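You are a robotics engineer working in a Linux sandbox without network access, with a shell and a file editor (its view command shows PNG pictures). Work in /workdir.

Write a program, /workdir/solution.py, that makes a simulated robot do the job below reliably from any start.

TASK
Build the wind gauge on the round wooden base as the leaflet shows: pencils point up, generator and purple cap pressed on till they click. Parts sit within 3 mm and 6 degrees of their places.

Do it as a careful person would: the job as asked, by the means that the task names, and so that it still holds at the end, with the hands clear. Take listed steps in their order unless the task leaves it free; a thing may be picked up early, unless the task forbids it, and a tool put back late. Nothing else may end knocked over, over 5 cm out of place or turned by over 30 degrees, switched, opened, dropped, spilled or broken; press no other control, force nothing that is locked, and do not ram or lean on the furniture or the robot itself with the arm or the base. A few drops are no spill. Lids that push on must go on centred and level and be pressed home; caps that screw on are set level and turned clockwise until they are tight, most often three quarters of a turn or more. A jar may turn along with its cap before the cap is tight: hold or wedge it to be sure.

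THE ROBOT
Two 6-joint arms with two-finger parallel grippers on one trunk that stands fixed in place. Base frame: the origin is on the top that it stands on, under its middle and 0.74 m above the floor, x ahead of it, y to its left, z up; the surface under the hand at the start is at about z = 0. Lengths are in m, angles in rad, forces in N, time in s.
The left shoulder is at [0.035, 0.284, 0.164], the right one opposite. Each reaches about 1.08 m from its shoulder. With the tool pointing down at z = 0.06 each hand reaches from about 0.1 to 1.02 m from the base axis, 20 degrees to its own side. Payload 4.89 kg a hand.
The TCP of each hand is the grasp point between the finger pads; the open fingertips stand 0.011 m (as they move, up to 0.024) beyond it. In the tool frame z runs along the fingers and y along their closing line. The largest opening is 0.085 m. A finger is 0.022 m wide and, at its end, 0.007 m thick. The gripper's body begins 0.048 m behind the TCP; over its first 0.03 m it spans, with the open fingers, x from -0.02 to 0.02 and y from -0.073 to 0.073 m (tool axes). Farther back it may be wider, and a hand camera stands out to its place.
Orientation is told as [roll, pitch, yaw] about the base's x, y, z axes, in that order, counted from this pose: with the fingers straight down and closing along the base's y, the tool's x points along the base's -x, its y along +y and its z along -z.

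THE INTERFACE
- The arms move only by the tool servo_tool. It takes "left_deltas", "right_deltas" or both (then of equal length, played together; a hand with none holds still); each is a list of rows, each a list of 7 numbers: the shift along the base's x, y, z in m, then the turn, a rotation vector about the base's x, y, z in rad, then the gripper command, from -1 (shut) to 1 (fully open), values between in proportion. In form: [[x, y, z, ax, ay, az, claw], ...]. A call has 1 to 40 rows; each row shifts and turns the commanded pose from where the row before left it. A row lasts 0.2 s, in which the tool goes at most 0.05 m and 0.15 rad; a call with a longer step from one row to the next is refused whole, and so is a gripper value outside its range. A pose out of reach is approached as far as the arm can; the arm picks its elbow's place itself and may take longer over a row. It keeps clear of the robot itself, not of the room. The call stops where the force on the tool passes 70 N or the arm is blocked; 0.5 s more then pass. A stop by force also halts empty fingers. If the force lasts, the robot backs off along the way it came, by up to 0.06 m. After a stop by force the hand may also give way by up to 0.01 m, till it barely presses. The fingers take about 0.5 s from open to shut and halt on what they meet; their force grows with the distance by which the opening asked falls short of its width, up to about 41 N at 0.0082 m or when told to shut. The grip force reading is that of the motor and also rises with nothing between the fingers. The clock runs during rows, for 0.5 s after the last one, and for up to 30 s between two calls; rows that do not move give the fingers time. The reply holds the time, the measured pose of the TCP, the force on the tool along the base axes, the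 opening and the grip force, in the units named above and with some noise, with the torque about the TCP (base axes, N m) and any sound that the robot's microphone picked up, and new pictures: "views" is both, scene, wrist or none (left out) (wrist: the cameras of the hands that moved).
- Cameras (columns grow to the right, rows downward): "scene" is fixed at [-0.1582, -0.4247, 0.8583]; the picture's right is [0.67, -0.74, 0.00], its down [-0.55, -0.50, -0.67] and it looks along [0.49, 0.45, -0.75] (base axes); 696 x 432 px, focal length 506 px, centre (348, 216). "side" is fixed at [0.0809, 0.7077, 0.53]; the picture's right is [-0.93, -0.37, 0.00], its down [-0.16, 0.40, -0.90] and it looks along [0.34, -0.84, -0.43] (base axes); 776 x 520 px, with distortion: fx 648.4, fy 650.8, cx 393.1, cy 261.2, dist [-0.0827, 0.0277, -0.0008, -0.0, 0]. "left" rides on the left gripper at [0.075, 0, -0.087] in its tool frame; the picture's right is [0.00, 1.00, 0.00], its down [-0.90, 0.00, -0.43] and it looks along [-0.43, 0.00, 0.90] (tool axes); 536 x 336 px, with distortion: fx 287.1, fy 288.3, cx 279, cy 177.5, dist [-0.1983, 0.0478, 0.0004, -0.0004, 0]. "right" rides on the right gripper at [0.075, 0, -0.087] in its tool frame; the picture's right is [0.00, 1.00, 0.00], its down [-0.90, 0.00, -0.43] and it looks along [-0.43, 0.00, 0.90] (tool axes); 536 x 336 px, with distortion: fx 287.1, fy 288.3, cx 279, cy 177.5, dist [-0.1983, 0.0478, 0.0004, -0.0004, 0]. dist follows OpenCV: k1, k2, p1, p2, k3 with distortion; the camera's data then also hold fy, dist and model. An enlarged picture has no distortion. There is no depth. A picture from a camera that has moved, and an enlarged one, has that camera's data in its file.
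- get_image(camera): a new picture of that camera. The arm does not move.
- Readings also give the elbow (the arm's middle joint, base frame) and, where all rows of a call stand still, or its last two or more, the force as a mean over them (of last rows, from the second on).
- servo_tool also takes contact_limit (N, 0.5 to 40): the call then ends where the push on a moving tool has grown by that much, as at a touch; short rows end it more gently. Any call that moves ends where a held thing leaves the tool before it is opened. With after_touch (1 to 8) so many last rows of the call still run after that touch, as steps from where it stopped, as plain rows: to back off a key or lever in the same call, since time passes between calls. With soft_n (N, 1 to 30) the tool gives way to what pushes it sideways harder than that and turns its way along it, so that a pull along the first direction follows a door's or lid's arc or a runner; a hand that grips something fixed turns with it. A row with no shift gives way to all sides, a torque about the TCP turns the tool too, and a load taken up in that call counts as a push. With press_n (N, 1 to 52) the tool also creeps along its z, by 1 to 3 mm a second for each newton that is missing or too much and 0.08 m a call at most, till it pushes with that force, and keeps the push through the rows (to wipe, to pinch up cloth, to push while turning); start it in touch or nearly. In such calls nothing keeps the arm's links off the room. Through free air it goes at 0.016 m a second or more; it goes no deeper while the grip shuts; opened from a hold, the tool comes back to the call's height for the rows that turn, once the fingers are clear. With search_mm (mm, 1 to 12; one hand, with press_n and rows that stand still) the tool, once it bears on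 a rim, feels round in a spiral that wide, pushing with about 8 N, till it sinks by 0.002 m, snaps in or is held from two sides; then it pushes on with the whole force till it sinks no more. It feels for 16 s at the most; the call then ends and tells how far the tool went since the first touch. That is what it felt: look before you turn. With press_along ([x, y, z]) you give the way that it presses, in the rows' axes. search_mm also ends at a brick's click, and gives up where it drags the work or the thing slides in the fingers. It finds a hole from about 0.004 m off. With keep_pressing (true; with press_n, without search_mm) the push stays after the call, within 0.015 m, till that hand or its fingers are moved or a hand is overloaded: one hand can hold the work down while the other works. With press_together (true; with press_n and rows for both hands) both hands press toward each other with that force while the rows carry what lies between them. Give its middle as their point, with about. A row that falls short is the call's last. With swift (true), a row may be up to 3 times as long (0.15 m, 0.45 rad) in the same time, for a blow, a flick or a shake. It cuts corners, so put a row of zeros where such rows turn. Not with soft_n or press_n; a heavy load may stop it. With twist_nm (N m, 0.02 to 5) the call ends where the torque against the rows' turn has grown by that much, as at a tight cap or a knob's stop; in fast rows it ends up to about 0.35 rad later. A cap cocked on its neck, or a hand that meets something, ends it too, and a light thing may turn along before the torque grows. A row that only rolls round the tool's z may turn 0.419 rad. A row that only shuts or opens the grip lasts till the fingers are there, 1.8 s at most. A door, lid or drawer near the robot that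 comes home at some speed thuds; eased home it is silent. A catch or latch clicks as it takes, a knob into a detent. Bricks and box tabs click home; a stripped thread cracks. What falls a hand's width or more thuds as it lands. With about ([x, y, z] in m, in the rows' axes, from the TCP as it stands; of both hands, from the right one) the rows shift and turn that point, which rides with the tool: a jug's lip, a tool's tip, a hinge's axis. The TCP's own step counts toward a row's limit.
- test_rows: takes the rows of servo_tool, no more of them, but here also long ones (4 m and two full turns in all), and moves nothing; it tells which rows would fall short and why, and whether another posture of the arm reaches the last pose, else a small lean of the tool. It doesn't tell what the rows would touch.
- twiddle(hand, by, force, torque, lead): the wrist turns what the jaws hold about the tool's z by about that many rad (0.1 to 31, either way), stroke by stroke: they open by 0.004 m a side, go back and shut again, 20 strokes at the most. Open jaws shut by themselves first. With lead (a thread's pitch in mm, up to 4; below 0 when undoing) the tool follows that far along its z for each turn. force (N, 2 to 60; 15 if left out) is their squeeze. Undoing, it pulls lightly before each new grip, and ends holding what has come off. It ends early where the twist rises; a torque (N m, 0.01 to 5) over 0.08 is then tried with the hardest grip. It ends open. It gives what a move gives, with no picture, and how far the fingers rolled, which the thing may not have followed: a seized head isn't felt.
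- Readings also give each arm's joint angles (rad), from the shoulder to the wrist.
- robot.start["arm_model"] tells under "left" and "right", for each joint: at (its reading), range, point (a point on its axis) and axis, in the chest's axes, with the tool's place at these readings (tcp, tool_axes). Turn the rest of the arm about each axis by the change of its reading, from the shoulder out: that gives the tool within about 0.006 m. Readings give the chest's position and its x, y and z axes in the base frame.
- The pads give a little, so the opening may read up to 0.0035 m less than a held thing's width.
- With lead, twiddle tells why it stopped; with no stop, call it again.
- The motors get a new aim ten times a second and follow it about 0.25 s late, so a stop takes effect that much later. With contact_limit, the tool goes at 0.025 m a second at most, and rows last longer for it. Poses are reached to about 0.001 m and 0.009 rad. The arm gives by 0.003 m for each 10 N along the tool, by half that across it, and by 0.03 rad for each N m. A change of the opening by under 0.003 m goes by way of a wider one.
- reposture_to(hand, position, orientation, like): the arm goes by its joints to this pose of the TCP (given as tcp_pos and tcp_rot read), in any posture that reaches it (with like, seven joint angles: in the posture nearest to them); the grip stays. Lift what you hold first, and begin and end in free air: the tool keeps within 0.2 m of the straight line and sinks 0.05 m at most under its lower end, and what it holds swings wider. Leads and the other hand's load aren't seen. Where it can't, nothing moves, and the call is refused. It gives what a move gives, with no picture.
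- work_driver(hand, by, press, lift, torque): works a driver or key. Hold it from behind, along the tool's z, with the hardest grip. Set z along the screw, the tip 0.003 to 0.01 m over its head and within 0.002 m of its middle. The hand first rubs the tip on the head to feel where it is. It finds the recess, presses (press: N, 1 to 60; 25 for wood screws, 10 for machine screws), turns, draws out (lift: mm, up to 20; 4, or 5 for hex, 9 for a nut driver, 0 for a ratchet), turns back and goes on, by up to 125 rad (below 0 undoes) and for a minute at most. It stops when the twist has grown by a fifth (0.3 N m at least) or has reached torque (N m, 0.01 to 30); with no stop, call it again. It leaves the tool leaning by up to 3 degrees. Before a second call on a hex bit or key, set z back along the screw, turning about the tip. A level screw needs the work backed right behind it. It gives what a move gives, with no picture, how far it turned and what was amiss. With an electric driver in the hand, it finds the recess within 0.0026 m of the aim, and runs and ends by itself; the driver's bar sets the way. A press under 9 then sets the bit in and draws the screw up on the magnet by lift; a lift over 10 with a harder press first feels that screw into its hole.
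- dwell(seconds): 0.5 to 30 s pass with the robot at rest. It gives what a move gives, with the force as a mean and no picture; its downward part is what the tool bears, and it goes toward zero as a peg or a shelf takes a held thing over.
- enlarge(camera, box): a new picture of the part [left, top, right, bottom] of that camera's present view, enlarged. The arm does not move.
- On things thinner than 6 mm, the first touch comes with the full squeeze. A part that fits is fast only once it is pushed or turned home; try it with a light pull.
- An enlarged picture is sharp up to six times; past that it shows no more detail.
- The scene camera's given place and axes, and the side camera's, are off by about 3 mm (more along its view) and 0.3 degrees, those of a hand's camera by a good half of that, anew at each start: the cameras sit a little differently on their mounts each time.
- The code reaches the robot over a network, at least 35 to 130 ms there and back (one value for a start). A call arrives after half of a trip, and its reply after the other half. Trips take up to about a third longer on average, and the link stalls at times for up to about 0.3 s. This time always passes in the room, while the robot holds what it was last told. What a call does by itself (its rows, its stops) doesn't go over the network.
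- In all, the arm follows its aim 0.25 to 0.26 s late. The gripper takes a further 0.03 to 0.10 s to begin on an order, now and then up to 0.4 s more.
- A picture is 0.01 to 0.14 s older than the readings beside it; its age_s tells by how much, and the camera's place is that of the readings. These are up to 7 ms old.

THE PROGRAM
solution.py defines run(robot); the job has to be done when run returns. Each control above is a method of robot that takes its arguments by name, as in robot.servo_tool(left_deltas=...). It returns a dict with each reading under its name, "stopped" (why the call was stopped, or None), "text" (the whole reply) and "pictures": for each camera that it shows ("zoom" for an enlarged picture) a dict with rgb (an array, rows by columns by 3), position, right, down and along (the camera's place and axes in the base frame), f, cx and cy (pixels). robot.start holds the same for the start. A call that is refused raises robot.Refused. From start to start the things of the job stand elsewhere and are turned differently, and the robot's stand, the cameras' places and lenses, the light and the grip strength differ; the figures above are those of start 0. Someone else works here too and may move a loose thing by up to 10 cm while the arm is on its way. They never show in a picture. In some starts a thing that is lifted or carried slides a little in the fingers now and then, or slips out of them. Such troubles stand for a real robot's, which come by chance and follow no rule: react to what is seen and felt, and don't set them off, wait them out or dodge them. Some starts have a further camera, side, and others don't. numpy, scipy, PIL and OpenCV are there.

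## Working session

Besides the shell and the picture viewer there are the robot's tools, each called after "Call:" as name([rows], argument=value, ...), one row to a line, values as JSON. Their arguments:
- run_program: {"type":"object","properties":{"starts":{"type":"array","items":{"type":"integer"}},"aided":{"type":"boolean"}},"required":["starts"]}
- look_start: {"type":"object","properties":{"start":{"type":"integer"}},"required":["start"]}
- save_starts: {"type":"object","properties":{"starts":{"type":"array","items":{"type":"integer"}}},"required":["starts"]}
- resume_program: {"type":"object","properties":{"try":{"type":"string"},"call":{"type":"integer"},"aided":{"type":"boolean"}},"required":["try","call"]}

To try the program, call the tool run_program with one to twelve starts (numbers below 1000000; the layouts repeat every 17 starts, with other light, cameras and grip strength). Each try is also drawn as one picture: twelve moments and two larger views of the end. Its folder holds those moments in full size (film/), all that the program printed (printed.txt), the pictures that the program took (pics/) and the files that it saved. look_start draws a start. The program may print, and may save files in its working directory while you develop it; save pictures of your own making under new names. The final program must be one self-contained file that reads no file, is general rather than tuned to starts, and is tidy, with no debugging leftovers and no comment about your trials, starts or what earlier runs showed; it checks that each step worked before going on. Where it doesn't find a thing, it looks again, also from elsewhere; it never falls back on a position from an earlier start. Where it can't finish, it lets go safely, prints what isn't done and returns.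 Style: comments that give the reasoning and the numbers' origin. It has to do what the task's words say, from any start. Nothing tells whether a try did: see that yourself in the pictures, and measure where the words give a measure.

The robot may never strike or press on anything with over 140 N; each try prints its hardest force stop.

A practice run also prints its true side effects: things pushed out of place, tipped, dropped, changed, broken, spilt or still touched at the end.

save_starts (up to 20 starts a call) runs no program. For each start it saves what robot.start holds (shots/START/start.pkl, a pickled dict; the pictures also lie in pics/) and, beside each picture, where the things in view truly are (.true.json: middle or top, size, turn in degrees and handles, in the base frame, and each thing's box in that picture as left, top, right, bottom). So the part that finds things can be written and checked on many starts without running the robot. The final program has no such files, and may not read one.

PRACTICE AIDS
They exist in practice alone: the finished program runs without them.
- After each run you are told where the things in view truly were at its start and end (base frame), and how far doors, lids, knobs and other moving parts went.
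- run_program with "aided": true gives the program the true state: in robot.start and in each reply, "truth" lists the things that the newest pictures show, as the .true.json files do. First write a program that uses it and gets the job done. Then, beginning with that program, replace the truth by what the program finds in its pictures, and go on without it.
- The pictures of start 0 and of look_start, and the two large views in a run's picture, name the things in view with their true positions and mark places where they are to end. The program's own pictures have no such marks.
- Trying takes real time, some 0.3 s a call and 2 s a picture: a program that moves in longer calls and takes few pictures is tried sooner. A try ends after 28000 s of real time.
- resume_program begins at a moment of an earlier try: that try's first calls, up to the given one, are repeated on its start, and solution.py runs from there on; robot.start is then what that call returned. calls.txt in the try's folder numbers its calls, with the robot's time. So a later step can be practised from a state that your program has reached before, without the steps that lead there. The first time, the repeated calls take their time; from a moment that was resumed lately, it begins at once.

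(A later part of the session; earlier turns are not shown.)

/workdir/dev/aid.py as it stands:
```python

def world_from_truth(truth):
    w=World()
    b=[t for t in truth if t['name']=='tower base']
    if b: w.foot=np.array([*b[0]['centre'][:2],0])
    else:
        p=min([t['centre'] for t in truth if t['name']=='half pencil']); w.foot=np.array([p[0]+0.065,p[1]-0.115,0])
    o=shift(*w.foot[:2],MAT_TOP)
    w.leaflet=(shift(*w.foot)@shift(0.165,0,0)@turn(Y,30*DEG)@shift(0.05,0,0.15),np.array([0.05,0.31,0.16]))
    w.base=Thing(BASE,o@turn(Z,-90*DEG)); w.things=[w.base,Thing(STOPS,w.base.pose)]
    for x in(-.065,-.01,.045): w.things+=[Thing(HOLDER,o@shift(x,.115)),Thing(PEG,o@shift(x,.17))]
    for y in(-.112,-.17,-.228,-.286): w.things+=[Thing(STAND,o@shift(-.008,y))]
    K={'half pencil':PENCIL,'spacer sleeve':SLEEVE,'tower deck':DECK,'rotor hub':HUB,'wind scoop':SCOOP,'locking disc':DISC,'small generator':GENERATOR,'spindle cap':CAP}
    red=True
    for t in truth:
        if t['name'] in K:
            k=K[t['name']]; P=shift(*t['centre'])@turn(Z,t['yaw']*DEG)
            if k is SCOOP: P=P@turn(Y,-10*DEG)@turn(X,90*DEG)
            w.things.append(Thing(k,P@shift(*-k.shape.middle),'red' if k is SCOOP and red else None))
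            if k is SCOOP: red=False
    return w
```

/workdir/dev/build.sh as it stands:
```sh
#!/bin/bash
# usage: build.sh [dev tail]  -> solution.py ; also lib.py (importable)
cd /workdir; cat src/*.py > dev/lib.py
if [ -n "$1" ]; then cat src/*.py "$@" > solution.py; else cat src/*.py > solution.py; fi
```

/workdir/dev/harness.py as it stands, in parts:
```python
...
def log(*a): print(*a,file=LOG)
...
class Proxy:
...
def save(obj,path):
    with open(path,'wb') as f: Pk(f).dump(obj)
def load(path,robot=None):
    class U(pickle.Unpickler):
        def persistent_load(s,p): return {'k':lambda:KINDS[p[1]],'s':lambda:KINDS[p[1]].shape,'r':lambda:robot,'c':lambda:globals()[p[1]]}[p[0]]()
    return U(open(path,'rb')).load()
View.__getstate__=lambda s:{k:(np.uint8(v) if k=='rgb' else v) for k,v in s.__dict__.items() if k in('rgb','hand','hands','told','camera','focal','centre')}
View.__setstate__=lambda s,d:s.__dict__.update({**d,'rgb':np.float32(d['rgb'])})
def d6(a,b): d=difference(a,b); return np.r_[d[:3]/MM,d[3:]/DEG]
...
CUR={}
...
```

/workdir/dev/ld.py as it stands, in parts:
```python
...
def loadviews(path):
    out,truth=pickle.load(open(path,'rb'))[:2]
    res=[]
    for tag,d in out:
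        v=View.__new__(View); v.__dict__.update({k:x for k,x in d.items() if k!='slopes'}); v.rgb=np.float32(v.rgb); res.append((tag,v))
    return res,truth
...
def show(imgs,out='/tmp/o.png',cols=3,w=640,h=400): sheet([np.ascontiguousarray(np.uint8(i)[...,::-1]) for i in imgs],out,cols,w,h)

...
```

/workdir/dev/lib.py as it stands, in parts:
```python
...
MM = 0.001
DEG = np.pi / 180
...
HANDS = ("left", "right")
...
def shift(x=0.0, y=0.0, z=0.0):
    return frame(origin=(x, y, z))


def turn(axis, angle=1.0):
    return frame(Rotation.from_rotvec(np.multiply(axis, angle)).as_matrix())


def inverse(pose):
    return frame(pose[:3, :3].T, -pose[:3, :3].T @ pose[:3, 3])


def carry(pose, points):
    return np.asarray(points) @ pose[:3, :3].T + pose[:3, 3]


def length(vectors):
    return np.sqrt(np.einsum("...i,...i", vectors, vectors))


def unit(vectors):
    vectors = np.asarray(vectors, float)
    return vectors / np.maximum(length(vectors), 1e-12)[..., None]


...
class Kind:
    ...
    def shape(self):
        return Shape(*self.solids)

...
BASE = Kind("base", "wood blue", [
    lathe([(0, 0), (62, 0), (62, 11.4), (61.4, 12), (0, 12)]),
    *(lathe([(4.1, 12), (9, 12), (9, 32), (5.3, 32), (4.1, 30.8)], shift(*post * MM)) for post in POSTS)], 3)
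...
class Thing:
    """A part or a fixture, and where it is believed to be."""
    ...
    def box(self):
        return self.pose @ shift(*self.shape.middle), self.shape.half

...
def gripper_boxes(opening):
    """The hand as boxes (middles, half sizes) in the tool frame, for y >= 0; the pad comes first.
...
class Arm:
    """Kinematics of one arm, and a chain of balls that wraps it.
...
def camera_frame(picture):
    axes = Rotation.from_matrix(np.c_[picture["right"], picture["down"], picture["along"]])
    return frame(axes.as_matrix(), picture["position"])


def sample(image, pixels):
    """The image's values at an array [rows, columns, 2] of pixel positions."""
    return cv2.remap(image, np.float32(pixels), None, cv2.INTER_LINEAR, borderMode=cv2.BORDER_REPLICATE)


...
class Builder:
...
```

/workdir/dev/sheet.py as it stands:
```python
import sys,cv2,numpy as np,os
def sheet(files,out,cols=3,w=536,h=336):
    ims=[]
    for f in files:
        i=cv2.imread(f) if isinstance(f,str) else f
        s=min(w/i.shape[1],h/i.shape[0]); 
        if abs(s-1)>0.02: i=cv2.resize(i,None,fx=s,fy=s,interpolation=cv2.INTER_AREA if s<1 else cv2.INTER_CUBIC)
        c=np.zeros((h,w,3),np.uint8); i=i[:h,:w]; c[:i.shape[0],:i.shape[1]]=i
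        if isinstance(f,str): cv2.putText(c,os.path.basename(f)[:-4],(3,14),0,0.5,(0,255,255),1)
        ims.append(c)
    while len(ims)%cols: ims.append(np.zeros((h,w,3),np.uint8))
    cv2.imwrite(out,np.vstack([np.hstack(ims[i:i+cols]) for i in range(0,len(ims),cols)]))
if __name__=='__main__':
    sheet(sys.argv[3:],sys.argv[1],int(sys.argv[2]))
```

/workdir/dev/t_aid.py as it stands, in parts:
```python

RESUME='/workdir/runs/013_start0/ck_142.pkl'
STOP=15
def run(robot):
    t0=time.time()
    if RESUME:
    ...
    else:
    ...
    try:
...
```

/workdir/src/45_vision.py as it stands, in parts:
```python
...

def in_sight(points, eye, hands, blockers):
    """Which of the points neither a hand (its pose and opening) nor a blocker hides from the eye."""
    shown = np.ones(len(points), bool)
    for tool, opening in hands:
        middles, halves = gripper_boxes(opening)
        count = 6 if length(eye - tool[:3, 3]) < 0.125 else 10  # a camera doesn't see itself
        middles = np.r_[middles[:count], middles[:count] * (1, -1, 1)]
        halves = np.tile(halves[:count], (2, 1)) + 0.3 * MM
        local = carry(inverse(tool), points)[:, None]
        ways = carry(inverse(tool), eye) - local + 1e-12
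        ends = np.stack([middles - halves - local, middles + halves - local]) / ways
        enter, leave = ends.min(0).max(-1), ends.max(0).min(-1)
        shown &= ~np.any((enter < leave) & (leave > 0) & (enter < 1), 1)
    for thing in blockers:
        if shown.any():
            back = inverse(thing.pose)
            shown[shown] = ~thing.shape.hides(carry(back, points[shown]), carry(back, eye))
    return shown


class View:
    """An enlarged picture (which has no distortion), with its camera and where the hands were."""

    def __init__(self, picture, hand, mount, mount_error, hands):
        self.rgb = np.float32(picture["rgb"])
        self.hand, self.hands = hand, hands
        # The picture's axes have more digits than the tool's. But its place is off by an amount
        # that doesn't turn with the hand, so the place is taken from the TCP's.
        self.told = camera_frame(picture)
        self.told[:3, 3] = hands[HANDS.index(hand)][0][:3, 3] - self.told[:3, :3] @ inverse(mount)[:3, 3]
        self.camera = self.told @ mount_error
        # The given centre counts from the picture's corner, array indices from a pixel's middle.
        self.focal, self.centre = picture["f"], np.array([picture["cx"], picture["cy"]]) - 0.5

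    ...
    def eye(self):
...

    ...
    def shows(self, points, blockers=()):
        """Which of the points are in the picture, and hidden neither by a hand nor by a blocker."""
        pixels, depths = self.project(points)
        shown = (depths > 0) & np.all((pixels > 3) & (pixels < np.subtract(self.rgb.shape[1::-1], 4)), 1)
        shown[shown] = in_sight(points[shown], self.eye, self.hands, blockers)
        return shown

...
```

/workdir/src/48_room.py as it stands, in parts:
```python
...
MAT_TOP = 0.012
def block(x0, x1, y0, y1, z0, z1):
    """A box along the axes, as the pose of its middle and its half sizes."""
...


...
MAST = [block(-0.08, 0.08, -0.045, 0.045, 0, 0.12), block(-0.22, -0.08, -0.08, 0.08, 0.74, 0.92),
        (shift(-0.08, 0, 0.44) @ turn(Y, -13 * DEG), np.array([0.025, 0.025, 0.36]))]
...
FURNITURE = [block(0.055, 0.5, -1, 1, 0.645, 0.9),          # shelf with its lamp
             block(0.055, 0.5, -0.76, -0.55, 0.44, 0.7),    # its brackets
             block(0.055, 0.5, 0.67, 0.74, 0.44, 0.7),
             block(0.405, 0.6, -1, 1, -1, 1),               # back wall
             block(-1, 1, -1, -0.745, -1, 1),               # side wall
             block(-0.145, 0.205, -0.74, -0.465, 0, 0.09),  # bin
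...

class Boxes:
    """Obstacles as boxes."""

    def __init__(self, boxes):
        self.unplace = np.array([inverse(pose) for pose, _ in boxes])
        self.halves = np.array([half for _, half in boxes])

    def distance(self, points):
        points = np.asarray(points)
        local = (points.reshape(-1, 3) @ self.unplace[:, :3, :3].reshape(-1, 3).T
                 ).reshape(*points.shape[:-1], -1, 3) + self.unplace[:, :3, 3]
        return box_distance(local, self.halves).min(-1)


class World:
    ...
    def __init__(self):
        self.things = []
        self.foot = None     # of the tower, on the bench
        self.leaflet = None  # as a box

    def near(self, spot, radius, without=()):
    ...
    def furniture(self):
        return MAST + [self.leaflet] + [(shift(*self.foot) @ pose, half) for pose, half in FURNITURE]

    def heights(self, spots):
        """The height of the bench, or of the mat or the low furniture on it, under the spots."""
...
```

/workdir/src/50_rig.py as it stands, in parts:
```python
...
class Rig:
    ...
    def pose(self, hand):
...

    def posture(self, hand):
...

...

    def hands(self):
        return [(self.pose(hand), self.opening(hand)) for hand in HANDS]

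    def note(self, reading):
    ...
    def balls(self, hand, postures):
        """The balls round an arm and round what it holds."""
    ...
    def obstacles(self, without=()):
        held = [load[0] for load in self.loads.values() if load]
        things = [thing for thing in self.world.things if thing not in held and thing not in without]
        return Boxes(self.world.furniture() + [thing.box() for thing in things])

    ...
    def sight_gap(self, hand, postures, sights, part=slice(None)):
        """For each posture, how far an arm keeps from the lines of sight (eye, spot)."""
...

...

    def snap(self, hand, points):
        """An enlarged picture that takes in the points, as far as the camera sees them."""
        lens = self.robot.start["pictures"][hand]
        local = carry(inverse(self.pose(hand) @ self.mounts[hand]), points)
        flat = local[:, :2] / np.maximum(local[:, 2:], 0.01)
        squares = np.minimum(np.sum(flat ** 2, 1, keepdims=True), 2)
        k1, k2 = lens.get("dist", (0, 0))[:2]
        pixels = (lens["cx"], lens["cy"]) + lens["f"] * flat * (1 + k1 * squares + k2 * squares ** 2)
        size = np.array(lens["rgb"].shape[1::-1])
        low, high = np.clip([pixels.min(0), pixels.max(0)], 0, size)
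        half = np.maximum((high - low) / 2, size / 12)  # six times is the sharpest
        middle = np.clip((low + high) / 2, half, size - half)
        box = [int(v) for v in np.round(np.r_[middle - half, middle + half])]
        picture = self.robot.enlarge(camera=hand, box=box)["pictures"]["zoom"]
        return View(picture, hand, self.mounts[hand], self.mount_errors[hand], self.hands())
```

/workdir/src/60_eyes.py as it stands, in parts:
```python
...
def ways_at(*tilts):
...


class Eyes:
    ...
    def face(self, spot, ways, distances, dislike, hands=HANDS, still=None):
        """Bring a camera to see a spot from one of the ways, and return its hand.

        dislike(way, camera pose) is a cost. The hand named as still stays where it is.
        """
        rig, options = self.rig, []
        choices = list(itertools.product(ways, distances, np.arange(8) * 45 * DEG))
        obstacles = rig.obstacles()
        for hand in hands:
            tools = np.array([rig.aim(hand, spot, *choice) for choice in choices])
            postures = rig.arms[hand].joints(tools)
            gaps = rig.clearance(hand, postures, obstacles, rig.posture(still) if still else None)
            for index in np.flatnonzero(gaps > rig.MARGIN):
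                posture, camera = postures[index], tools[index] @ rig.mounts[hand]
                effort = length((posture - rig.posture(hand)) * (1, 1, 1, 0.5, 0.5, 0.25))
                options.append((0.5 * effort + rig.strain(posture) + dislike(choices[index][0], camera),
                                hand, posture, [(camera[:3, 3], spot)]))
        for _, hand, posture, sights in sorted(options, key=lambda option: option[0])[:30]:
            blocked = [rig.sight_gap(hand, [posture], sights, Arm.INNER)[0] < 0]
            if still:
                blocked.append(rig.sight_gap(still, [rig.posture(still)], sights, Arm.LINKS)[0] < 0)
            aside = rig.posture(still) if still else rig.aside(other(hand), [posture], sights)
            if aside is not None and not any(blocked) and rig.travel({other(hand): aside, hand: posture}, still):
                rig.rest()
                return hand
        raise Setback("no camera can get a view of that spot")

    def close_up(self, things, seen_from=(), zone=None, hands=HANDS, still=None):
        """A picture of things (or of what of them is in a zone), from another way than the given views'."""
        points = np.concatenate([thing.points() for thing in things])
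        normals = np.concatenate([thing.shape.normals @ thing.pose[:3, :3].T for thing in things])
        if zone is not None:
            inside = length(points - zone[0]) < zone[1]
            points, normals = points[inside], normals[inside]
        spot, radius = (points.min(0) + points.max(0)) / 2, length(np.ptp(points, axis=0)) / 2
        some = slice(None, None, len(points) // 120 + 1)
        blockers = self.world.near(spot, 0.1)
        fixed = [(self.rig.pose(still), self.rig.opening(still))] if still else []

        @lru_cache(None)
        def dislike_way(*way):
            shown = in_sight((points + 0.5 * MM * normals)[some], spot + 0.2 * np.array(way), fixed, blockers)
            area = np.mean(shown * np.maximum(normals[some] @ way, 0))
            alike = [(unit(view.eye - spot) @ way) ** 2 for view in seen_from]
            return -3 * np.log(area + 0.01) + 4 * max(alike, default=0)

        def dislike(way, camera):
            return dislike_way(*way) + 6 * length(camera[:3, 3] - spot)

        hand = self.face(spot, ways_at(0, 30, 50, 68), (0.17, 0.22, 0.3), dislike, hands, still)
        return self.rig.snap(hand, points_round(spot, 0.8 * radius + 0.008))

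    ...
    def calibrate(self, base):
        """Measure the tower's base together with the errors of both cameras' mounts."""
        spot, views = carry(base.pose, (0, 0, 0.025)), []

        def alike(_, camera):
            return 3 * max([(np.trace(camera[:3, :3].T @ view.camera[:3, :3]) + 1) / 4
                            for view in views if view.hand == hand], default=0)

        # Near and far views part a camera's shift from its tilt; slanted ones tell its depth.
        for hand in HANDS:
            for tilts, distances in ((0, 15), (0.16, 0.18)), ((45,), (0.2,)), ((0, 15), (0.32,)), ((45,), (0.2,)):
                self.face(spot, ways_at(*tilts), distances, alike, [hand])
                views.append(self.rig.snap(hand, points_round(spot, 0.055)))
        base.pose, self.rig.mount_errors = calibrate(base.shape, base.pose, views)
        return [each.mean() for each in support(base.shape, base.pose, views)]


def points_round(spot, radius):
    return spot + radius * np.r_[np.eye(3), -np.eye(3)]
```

```bash
cd /workdir
cat > /tmp/a.py <<'E'
from ld import *
import glob,json
V,t=loadviews('runs/010_start0/views.pkl')
print(sorted({v.rgb.shape for _,v in V})[:30])
ims=[]
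for n in range(17):
    s=pickle.load(open(f'shots/{n}/start.pkl','rb'))
    print(n,s['left_tcp_pos'],s['right_tcp_pos'],s['left_tcp_rot'],{k:(p['rgb'].shape[:2],round(p['f'])) for k,p in s['pictures'].items()}, np.round(s['pictures']['scene']['position'],2))
    if n in(1,2,5,7,11,14): ims+=[s['pictures'][k]['rgb'] for k in('scene','left','right')]
show(ims,cols=3,w=500,h=310)
E
dev/py /tmp/a.py
```

```text
[(332, 536, 3)]
0 [0.5255, 0.1964, 0.3368] [0.3385, -0.1907, 0.3517] [0.0, 0.0, 0.0] {'scene': ((432, 696), 506), 'right': ((336, 536), 287), 'left': ((336, 536), 287), 'side': ((520, 776), 648)} [-0.16 -0.42  0.86]
1 [0.2947, 0.7693, 0.3459] [0.4725, 0.0444, 0.2299] [0.0, 0.0, 0.0] {'scene': ((432, 696), 594), 'right': ((336, 536), 287), 'left': ((336, 536), 287), 'side': ((520, 776), 549)} [0.57 1.08 0.64]
2 [0.3456, 0.4421, 0.3544] [0.3875, 0.0257, 0.3204] [0.0, 0.0, 0.0] {'scene': ((432, 696), 551), 'right': ((336, 536), 287), 'left': ((336, 536), 287), 'side': ((520, 776), 648)} [-0.02 -0.34  0.89]
3 [0.5543, 0.0855, 0.3089] [0.3397, -0.1885, 0.3505] [0.0, 0.0, 0.0] {'scene': ((432, 696), 467), 'right': ((336, 536), 287), 'left': ((336, 536), 287), 'side': ((520, 776), 616)} [-0.02 -0.42  0.83]
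4 [0.5266, 0.1936, 0.2758] [0.5124, -0.2282, 0.3291] [0.0, 0.0, 0.0] {'scene': ((432, 696), 594), 'right': ((336, 536), 287), 'left': ((336, 536), 287), 'side': ((520, 776), 581)} [-0.01  0.72  0.63]
5 [0.3145, 0.7873, 0.284] [0.4737, 0.0312, 0.2993] [0.0, 0.0, 0.0] {'scene': ((432, 696), 560), 'right': ((336, 536), 287), 'left': ((336, 536), 287), 'side': ((520, 776), 648)} [-0.04 -0.23  0.88]
6 [0.3033, 0.7762, 0.3258] [0.3864, 0.0393, 0.3183] [0.0, 0.0, 0.0] {'scene': ((432, 696), 594), 'right': ((336, 536), 287), 'left': ((336, 536), 287), 'side': ((520, 776), 648)} [-0.16 -0.12  1.01]
7 [0.4707, 0.3924, 0.294] [0.5976, -0.064, 0.2806] [0.0, 0.0, 0.0] {'scene': ((432, 696), 594), 'right': ((336, 536), 287), 'left': ((336, 536), 287), 'side': ((520, 776), 454)} [0.24 0.82 0.61]
8 [0.4754, 0.5927, 0.2534] [0.4748, 0.0002, 0.256] [0.0, 0.0, 0.0] {'scene': ((432, 696), 533), 'right': ((336, 536), 287), 'left': ((336, 536), 287), 'side': ((520, 776), 648)} [-0.1  -0.17  0.9 ]
9 [0.5072, 0.6066, 0.3406] [0.4665, 0.0889, 0.3404] [0.0, 0.0, 0.0] {'scene': ((432, 696), 456), 'right': ((336, 536), 287), 'left': ((336, 536), 287), 'side': ((520, 776), 648)} [ 0.16 -0.3   0.91]
10 [0.3063, 0.7789, 0.3238] [0.4678, 0.0819, 0.3162] [0.0, 0.0, 0.0] {'scene': ((432, 696), 594), 'right': ((336, 536), 287), 'left': ((336, 536), 287), 'side': ((520, 776), 648)} [-0.62 -0.34  0.99]
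11 [0.3344, 0.4509, 0.3092] [0.5131, -0.2821, 0.2719] [0.0, 0.0, 0.0] {'scene': ((432, 696), 594), 'right': ((336, 536), 287), 'left': ((336, 536), 287), 'side': ((520, 776), 648)} [0.35 1.1  1.04]
12 [0.6334, 0.3048, 0.281] [0.5126, -0.2281, 0.3091] [0.0, 0.0, 0.0] {'scene': ((432, 696), 594), 'right': ((336, 536), 287), 'left': ((336, 536), 287), 'side': ((520, 776), 544)} [0.29 0.56 0.88]
13 [0.3469, 0.441, 0.3585] [0.4747, 0.0046, 0.3371] [0.0, 0.0, 0.0] {'scene': ((432, 696), 528), 'right': ((336, 536), 287), 'left': ((336, 536), 287), 'side': ((520, 776), 648)} [0.24 0.78 0.7 ]
14 [0.5082, 0.555, 0.3266] [0.4746, 0.0158, 0.2697] [0.0, 0.0, 0.0] {'scene': ((432, 696), 557), 'right': ((336, 536), 287), 'left': ((336, 536), 287), 'side': ((520, 776), 648)} [-0.07 -0.32  0.94]
15 [0.6306, 0.2981, 0.273] [0.5342, -0.1711, 0.3122] [0.0, 0.0, 0.0] {'scene': ((432, 696), 476), 'right': ((336, 536), 287), 'left': ((336, 536), 287), 'side': ((520, 776), 648)} [0.06 0.08 1.09]
16 [0.6512, 0.2823, 0.2633] [0.5423, -0.144, 0.2612] [0.0, 0.0, 0.0] {'scene': ((432, 696), 522), 'right': ((336, 536), 287), 'left': ((336, 536), 287), 'side': ((520, 776), 648)} [0.35 0.79 0.66]
```

View /tmp/o.png

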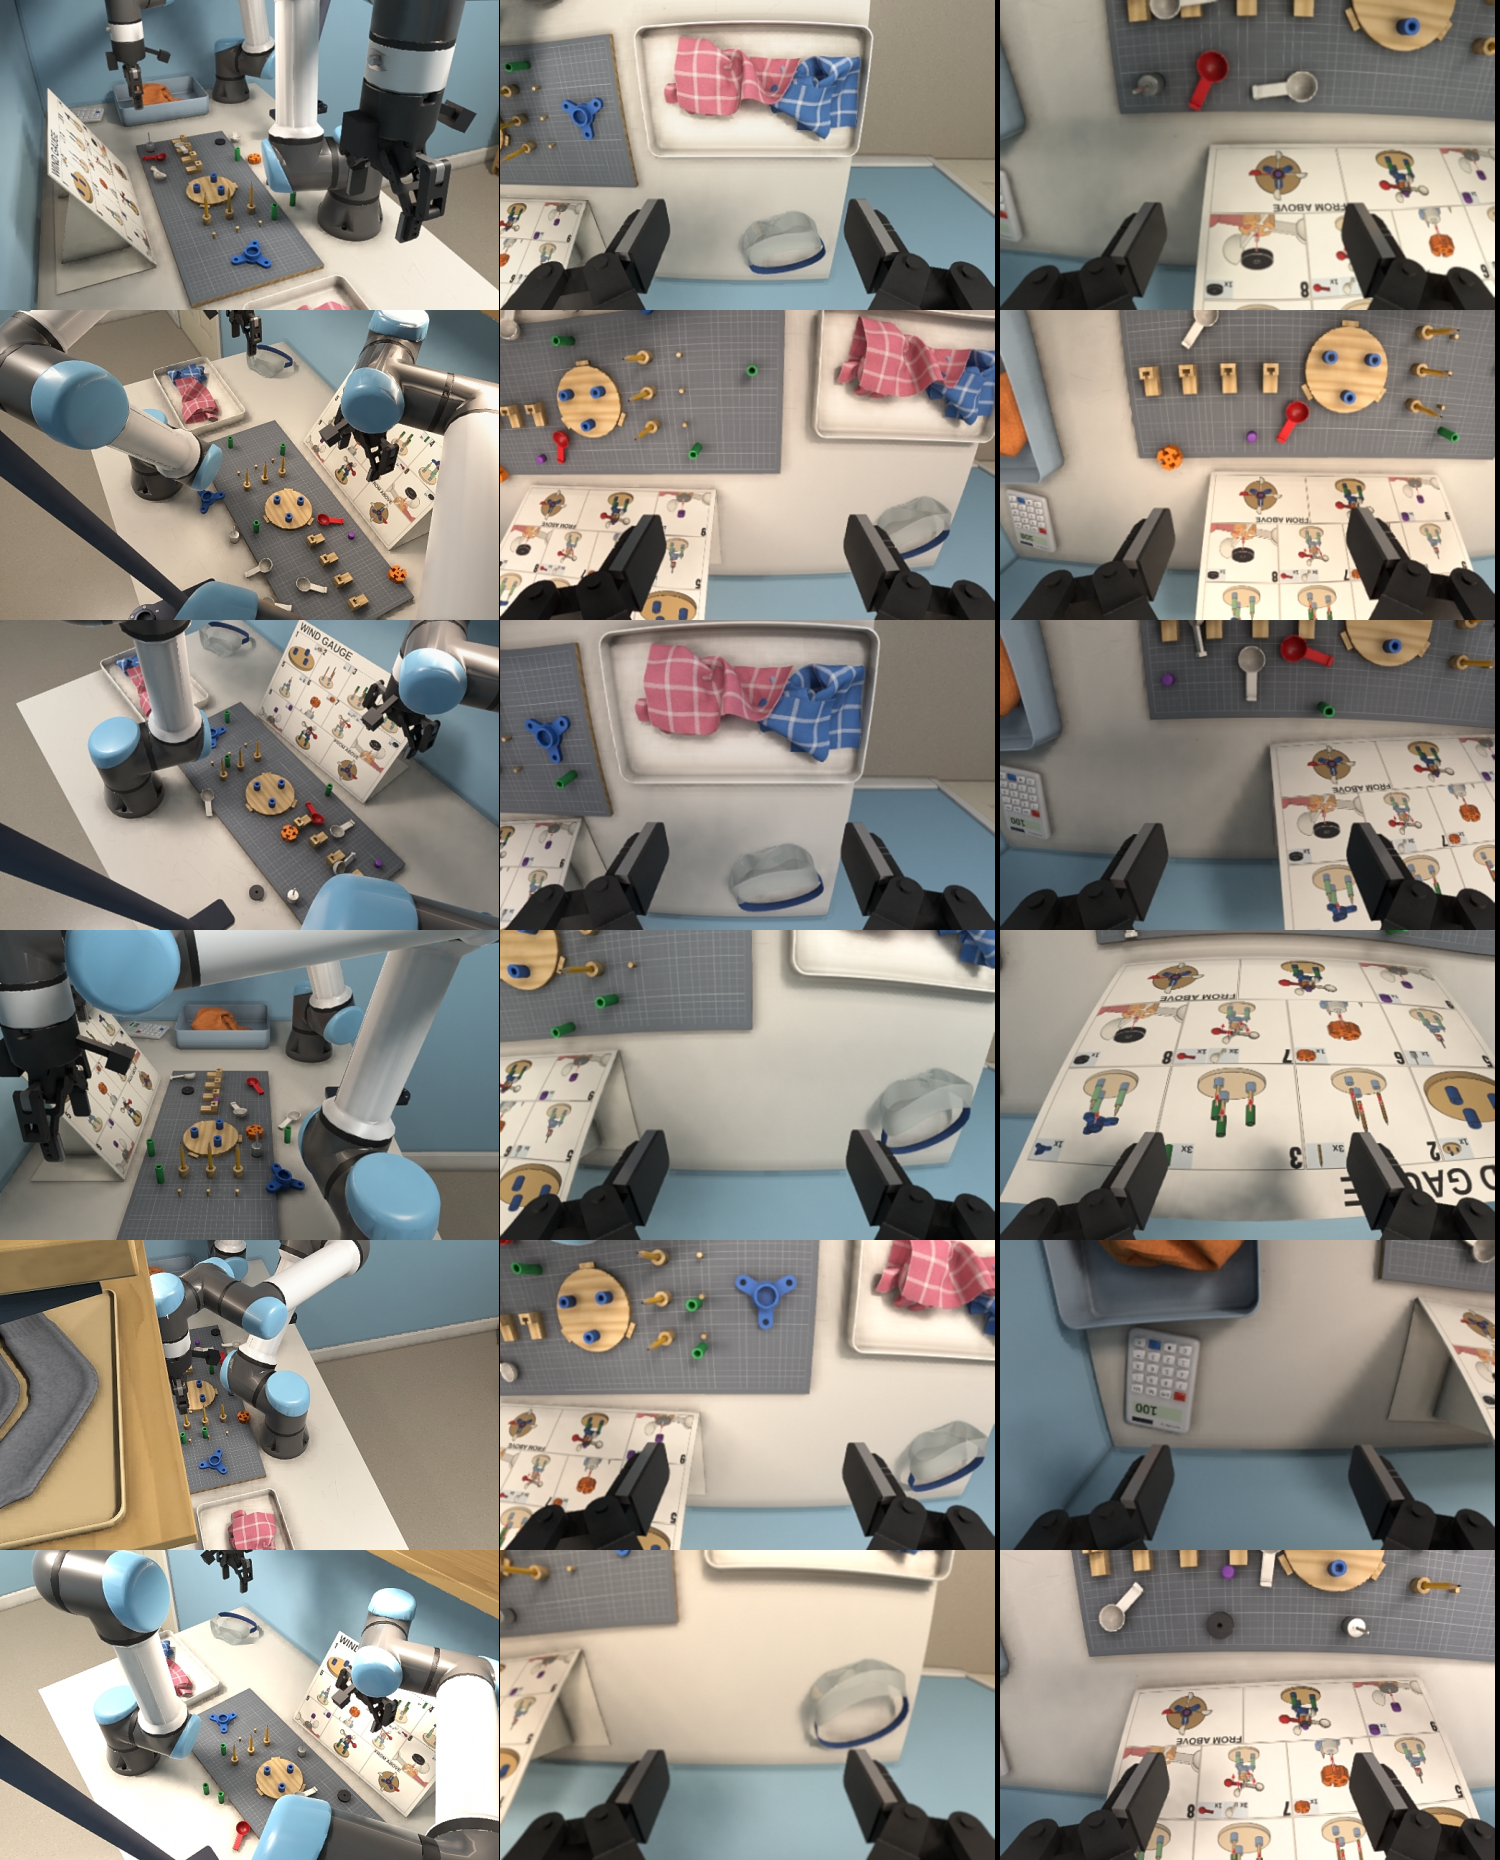

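```bash
cd /workdir; cat > src/46_finding.py <<'E'
# --------------------------------------------------------------------------------------------
# Finding things in pictures

def lens_pixels(lens, local):
    """Where points, given in a camera's axes, fall in its plain picture."""
    flat = local[..., :2] / np.maximum(local[..., 2:], 0.01)
    squares = np.minimum(np.sum(flat ** 2, -1, keepdims=True), 2)
    k1, k2 = lens.get("dist", (0, 0))[:2]
    return (lens["cx"], lens["cy"]) + lens["f"] * flat * (1 + k1 * squares + k2 * squares ** 2)


def ring_mean(image, inner, outer):
    """The image's mean over a ring round each cell; the radii are in cells."""
    radii = np.hypot(*np.ogrid[-outer:outer + 1, -outer:outer + 1])
    ring = (radii >= inner) & (radii <= outer)
    return cv2.filter2D(np.float32(image), -1, ring / ring.sum(), borderType=cv2.BORDER_CONSTANT)


def base_sightings(pictures):
    """Spots that look like the base from above, a wooden disc with blue on it; likeliest first."""
    cell = 3 * MM
    x, y = np.mgrid[0:0.9:cell, -0.9:0.9:cell]
    grid, total = np.dstack([x, y, np.full_like(x, 0.024)]), 0
    for picture in pictures:
        pixels = lens_pixels(picture, carry(inverse(camera_frame(picture)), grid))
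        seen = np.all((pixels > 0) & (pixels < picture["rgb"].shape[1::-1]), -1)
        if seen.any():
            rgb = sample(np.float32(picture["rgb"]), pixels)
            warmth = (rgb[..., 0] - rgb[..., 2]) / (rgb.sum(-1) + 30)
            warmth -= np.median(warmth[seen])  # most of the bench is grey or white
            wood, blue = seen & (warmth > 0.08) & (warmth < 0.4), seen & (warmth < -0.12)
            disc = ring_mean(wood | blue, 0, 19) - ring_mean(wood | blue | ~seen, 24, 30)
            total += (np.maximum(disc, 0) * ring_mean(wood, 0, 20)
                      * np.minimum(ring_mean(blue, 6, 17) / 0.08, 1))
    peaks = (total == cv2.dilate(total, np.ones((31, 31)))) & (total > 0.1)
    return grid[peaks][np.argsort(-total[peaks])] * (1, 1, 0), np.sort(total[peaks])[::-1]


E
python - <<'E'
s=open('/workdir/src/50_rig.py').read()
old=s[s.index('        local = carry(inverse(self.pose(hand) @ self.mounts[hand]), points)'):s.index('        size = np.array(lens["rgb"]')]
s=s.replace(old,'        pixels = lens_pixels(lens, carry(inverse(self.pose(hand) @ self.mounts[hand]), points))\n')
open('/workdir/src/50_rig.py','w').write(s)
E
dev/build.sh dev/aid.py dev/harness.py dev/t_aid.py
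cat > /tmp/a.py <<'E'
from ld import *
import glob,json
np.set_printoptions(precision=2,suppress=True,linewidth=200)
for n in range(17):
    s=pickle.load(open(f'shots/{n}/start.pkl','rb'))
    oy={0:0,3:0,4:0,12:0,15:0,7:.1,16:.1,14:.15,2:.2,6:.2,8:.2,13:.2}.get(n,.25); f=np.array([.335-.05*(n==11),-.045+oy,0])
    for keys in (['scene','left','right','side'],['scene','left','right']):
        sp,sc=base_sightings([s['pictures'][k] for k in keys])
        print(n,(sp[0]-f)[:2]*1000 if len(sp) else None,sc[:4],end='   |  ')
    print()
E
dev/py /tmp/a.py
```

```text
0 [-2. -3.] [2.28 0.26 0.24 0.22]   |  0 [ 1. -0.] [1.62 0.24 0.22 0.19]   |  
1 [4. 2.] [1.21 0.15]   |  1 [ 7. 17.] [0.71 0.15]   |  
2 [-2. -2.] [2.86 0.61 0.35]   |  2 [-2. -2.] [2.3  0.61 0.35]   |  
3 [-2. -0.] [2.18 0.5  0.23]   |  3 [-2. -3.] [1.63 0.5  0.23]   |  
4 [ 4. -0.] [1.31 0.47 0.41]   |  4 [ 1. -3.] [0.73 0.47 0.41]   |  
5 [ -5. -10.] [0.99 0.32 0.28 0.24]   |  5 [ -5. -10.] [0.8  0.32 0.17 0.16]   |  
6 [1. 1.] [1.55 0.32 0.3  0.23]   |  6 [1. 1.] [1.55 0.32 0.23 0.16]   |  
7 [1. 5.] [1.44 0.45 0.31 0.27]   |  7 [1. 5.] [0.68 0.45 0.27]   |  
8 [4. 4.] [1.4  0.36]   |  8 [ 1. -2.] [0.8  0.36]   |  
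9 [-5. -1.] [1.43 0.35 0.26]   |  9 [ 1. -4.] [0.81 0.35 0.26]   |  
10 [ 7. -4.] [0.94 0.34 0.23 0.22]   |  10 [ 13. -10.] [0.47 0.34 0.23 0.22]   |  
11 [0. 2.] [2.06 0.25 0.15 0.13]   |  11 [0. 2.] [1.25 0.1 ]   |  
12 [-2. -0.] [1.58 0.39 0.39 0.24]   |  12 [ 1. -0.] [0.77 0.39 0.39]   |  
13 [1. 4.] [2.36 0.53 0.36 0.36]   |  13 [1. 4.] [1.54 0.53 0.36 0.33]   |  
14 [-2.  3.] [1.28 0.11]   |  14 [-5.  3.] [0.68 0.11]   |  
15 [1. 3.] [1.36 0.18 0.16 0.14]   |  15 [ 1. -3.] [0.8  0.18 0.16 0.14]   |  
16 [1. 2.] [1.52 0.36 0.36 0.13]   |  16 [1. 5.] [0.72 0.36]   |  
```

```bash
cd /workdir; python - <<'E'
s=open('/workdir/src/46_finding.py').read()
old=s[s.index("            disc = ring_mean(wood | blue"):s.index("    peaks =")]
new='''            light = rgb.sum(-1) * seen
            contrast = (ring_mean(light * wood, 0, 19) / (ring_mean(wood, 0, 19) + 0.01)
                        / (ring_mean(light, 24, 30) / (ring_mean(seen, 24, 30) + 0.01) + 1))
            signs = (ring_mean(wood | blue, 0, 19) - ring_mean(wood | blue | ~seen, 24, 30),
                     ring_mean(wood, 0, 20), ring_mean(blue, 6, 17) / 0.08, (contrast - 0.9) / 0.3)
            total += np.prod(np.clip(signs, 0, 1), 0)
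'''
s=s.replace(old,new)
open('/workdir/src/46_finding.py','w').write(s)
E
dev/build.sh dev/aid.py dev/harness.py dev/t_aid.py; sed -i 's/sc\[:4\],/sc[:3],(sp[1]-f)[:2] if len(sp)>1 else "",/' /tmp/a.py; dev/py /tmp/a.py
```

```text
0 [-2. -3.] [2.28]    |  0 [ 1. -0.] [1.62]    |  
1 [4. 2.] [1.21]    |  1 [ 7. 17.] [0.71]    |  
2 [-2. -2.] [2.86 0.51] [0.51 0.05]   |  2 [-2. -2.] [2.3  0.51] [0.51 0.05]   |  
3 [-2. -0.] [2.18]    |  3 [-2. -3.] [1.63]    |  
4 [ 4. -0.] [1.31 0.15] [0.48 0.09]   |  4 [ 1. -3.] [0.73 0.15] [0.48 0.09]   |  
5 [ -5. -10.] [0.99]    |  5 [ -5. -10.] [0.8]    |  
6 [1. 1.] [1.55]    |  6 [1. 1.] [1.55]    |  
7 [1. 5.] [1.44 0.24] [ 0.46 -0.15]   |  7 [1. 5.] [0.68 0.24] [ 0.46 -0.15]   |  
8 [4. 4.] [1.4]    |  8 [ 1. -2.] [0.8]    |  
9 [-5. -1.] [1.43]    |  9 [ 1. -4.] [0.81]    |  
10 [ 7. -4.] [0.94 0.22] [0.49 0.27]   |  10 [ 13. -10.] [0.47 0.22] [0.49 0.27]   |  
11 [0. 2.] [2.06]    |  11 [0. 2.] [1.25]    |  
12 [-2. -0.] [1.58]    |  12 [ 1. -0.] [0.77]    |  
13 [1. 4.] [2.36 0.41] [0.52 0.04]   |  13 [1. 4.] [1.54 0.41] [0.52 0.04]   |  
14 [-2.  3.] [1.28]    |  14 [-5.  3.] [0.68]    |  
15 [1. 3.] [1.36]    |  15 [ 1. -3.] [0.8]    |  
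16 [1. 2.] [1.52]    |  16 [1. 5.] [0.72]    |  
```

```bash
cd /workdir; python - <<'E'
s=open('src/46_finding.py').read()
s=s.replace("np.mgrid[0:0.9:cell, -0.9:0.9:cell]","np.mgrid[0:0.68:cell, -0.8:0.8:cell]").replace(" * (1, 1, 0), np.sort(total[peaks])[::-1]"," * (1, 1, 0)")
open('src/46_finding.py','w').write(s)

s=open('src/45_vision.py').read()
old=s[s.index("def in_sight("):s.index("        middles, halves = gripper_boxes(opening)")]
new='''def in_sight(points, eye, arms, blockers):
    """Which of the points neither an arm (tool pose, opening, balls) nor a blocker hides from the eye."""
    shown = np.ones(len(points), bool)
    for tool, opening, centres, radii in arms:
        along = np.clip(unit(points - eye) @ (centres - eye).T, 0, length(points - eye)[:, None])
        shown &= np.all(length(centres - eye) ** 2 - along ** 2 > radii ** 2, 1)
'''
s=s.replace(old,new)
s=s.replace("mount_error, hands):","mount_error, arms):").replace("self.hand, self.hands = hand, hands","self.hand, self.arms = hand, arms").replace("= hands[HANDS.index(hand)]","= arms[HANDS.index(hand)]").replace("self.eye, self.hands, blockers","self.eye, self.arms, blockers").replace("where the hands were","where the arms were").replace("hidden neither by a hand","hidden neither by an arm")
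open('src/45_vision.py','w').write(s)

s=open('src/50_rig.py').read()
s=s.replace('''    def hands(self):
        return [(self.pose(hand), self.opening(hand)) for hand in HANDS]
''','''    def outline(self, hand):
        """What of an arm can hide things: its hand's pose and opening, and the balls round its links."""
        centres, radii = self.arms[hand].balls(self.posture(hand))
        return self.pose(hand), self.opening(hand), centres[0, Arm.LINKS], radii[Arm.LINKS]
''')
old=s[s.index("    def snap(self"):]
new='''    def snap(self, hand, points=None):
        """An enlarged picture that takes in the points as far as the camera sees them, or all it sees."""
        lens = self.robot.start["pictures"][hand]
        low, high = np.zeros(2), np.array(lens["rgb"].shape[1::-1])
        if points is not None:
            pixels = lens_pixels(lens, carry(inverse(self.pose(hand) @ self.mounts[hand]), points))
            first, last = np.clip([pixels.min(0), pixels.max(0)], 0, high)
            half = np.maximum((last - first) / 2, high / 12)  # six times is the sharpest
            middle = np.clip((first + last) / 2, half, high - half)
            low, high = middle - half, middle + half
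        picture = self.robot.enlarge(camera=hand, box=[round(v) for v in (*low, *high)])["pictures"]["zoom"]
        return View(picture, hand, self.mounts[hand], self.mount_errors[hand], list(map(self.outline, HANDS)))


'''
s=s.replace(old,new)
open('src/50_rig.py','w').write(s)

s=open('src/60_eyes.py').read()
s=s.replace("fixed = [(self.rig.pose(still), self.rig.opening(still))] if still else []","fixed = [self.rig.outline(still)] if still else []")
s=s.replace('''            if still:
                blocked.append(rig.sight_gap(still, [rig.posture(still)], sights, Arm.LINKS)[0] < 0)
''','')
s=s.replace("blocked = [rig.sight_gap(hand, [posture], sights, Arm.INNER)[0] < 0]","blocked = rig.sight_gap(hand, [posture], sights, Arm.INNER)[0] < 0").replace("not any(blocked)","not blocked")
s=s.replace('''((0, 15), (0.16, 0.18)), ((45,), (0.2,)), ((0, 15), (0.32,)), ((45,), (0.2,)):''','''((0, 15), (0.38,)), ((45,), (0.28, 0.31)), ((0, 15), (0.22, 0.25)), ((45,), (0.28, 0.31)):''')
s=s.replace('''

def points_round(''','''
    def scan(self, spots):
        """Take wide pictures from above, one after the other, until all the spots have shown."""
        while len(spots):
            crowd = length(spots[:, None] - spots) < 0.11
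            aimed = crowd[np.argmax(crowd.sum(1) + 30 * length(spots - spots.mean(0)))]
            middle = spots[aimed].mean(0)

            def uncovered(_, camera):
                return -in_field(camera, spots).sum() / 30

            view = self.rig.snap(self.face(middle, ways_at(0, 25), (0.3,), uncovered))
            yield view
            shown = view.shows(spots) & in_field(view.camera, spots)
            spots = spots[~shown & (length(spots - middle) > max(0.04, length(spots - middle).min()))]


def in_field(camera, spots):
    """Which spots a hand camera sees well: clear of the picture's rim and fingers, and not too flatly."""
    local = carry(inverse(camera), spots)
    x, y = local[:, :2].T / np.maximum(local[:, 2], 0.01)
    return (np.abs(x) < 0.8) & (y > -0.48) & (y < 0.12) & (unit(camera[:3, 3] - spots)[:, 2] > 0.7)


def points_round(''')
open('src/60_eyes.py','w').write(s)

s=open('src/48_room.py').read()
s=s.replace('''class Boxes:''','''# Until they have been measured: where the leaflet may stand, and where parts may be.
ANY_LEAFLET = shift(0.165) @ turn(Y, 30 * DEG) @ shift(0.05, 0, 0.15), np.array([0.05, 0.36, 0.16])
ANY_PARTS = block(-0.15, 0.2, -0.37, 0.37, 0, 0.1)


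class Boxes:''')
s=s.replace('''        self.leaflet = None  # as a box
''','''        self.leaflet = ANY_LEAFLET
        self.unseen = [ANY_PARTS]
''')
s=s.replace('''        return MAST + [self.leaflet] + [(shift(*self.foot) @ pose, half) for pose, half in FURNITURE]''','''        return MAST + [(shift(*self.foot) @ pose, half) for pose, half in (*FURNITURE, self.leaflet)]

    def boxes(self, without=()):
        return (self.furniture() + [(shift(*self.foot) @ pose, half) for pose, half in self.unseen]
                + [thing.box() for thing in self.things if thing not in without])

    def work_area(self):
        """Spots all over the mat and the free bench round it."""
        spots = self.foot + np.mgrid[-0.24:0.21:0.03, -0.375:0.39:0.03, :1].reshape(3, -1).T
        spots[:, 2] = self.heights(spots)
        return spots[spots[:, 2] <= MAT_TOP + MM]''')
open('src/48_room.py','w').write(s)
s=open('src/50_rig.py').read()
s=s.replace('''        things = [thing for thing in self.world.things if thing not in held and thing not in without]
        return Boxes(self.world.furniture() + [thing.box() for thing in things])''','''        return Boxes(self.world.boxes([*held, *without]))''')
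open('src/50_rig.py','w').write(s)
s=open('dev/harness.py').read()
s=s.replace("'hands','told'","'arms','told'")
open('dev/harness.py','w').write(s)
E
cat > dev/t_survey.py <<'E'

def run(robot):
    t0=time.time(); p=Proxy(robot); CUR['robot']=p; b=Builder(p); w=b.world; truth={(t['name'],tuple(t['centre'])):t for t in robot.start['truth'] if 'centre' in t}
    w.foot=base_sightings(robot.start['pictures'].values())[0]
    tb=[t for t in robot.start['truth'] if t['name']=='tower base']
    if tb: f=tb[0]['centre'][:2]
    else: q=min([t['centre'] for t in robot.start['truth'] if t['name']=='half pencil']); f=q[0]+0.065,q[1]-0.115
    base=Thing(BASE,shift(*f,MAT_TOP)@turn(Z,-90*DEG)); w.things=[base]
    allv=[]; snap=b.rig.snap
    def snap2(*a): v=snap(*a); allv.append(v); return v
    b.rig.snap=snap2
    out=[]
    try:
        log('cal',np.array(b.eyes.calibrate(base)),base.pose[:3,3]*1000,[d6(np.eye(4),e) for e in b.rig.mount_errors.values()])
        out=[('cal',v) for v in allv]
        log('=====','call',p.n,'pics',p.pics,'real',round(time.time()-t0),'in calls',round(p.t))
        w.foot=base.pose[:3,3]*(1,1,0); done=set()
        for v in b.eyes.scan(w.work_area()):
            out.append(('wide',v)); truth.update({(t['name'],tuple(t['centre'])):t for t in p.truth or [] if 'centre' in t})
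            for k,t in list(truth.items()):
                c=np.array([t['centre']])
                if k[0] in('spacer sleeve','tower deck','rotor hub','wind scoop','locking disc','small generator','spindle cap','half pencil') and k not in done and v.shows(c)[0] and in_field(v.camera,c)[0]:
                    done.add(k); out.append((k,b.rig.snap(v.hand,points_round(c[0],0.055))))
    except Exception: traceback.print_exc(file=sys.stdout)
    save((out,list(truth.values()),base.pose,b.rig.mount_errors),'survey.pkl')
    log('end call',p.n,'pics',p.pics,'real',round(time.time()-t0),'in calls',round(p.t))
E
dev/build.sh dev/harness.py dev/t_survey.py
```

```text
(no output)
```

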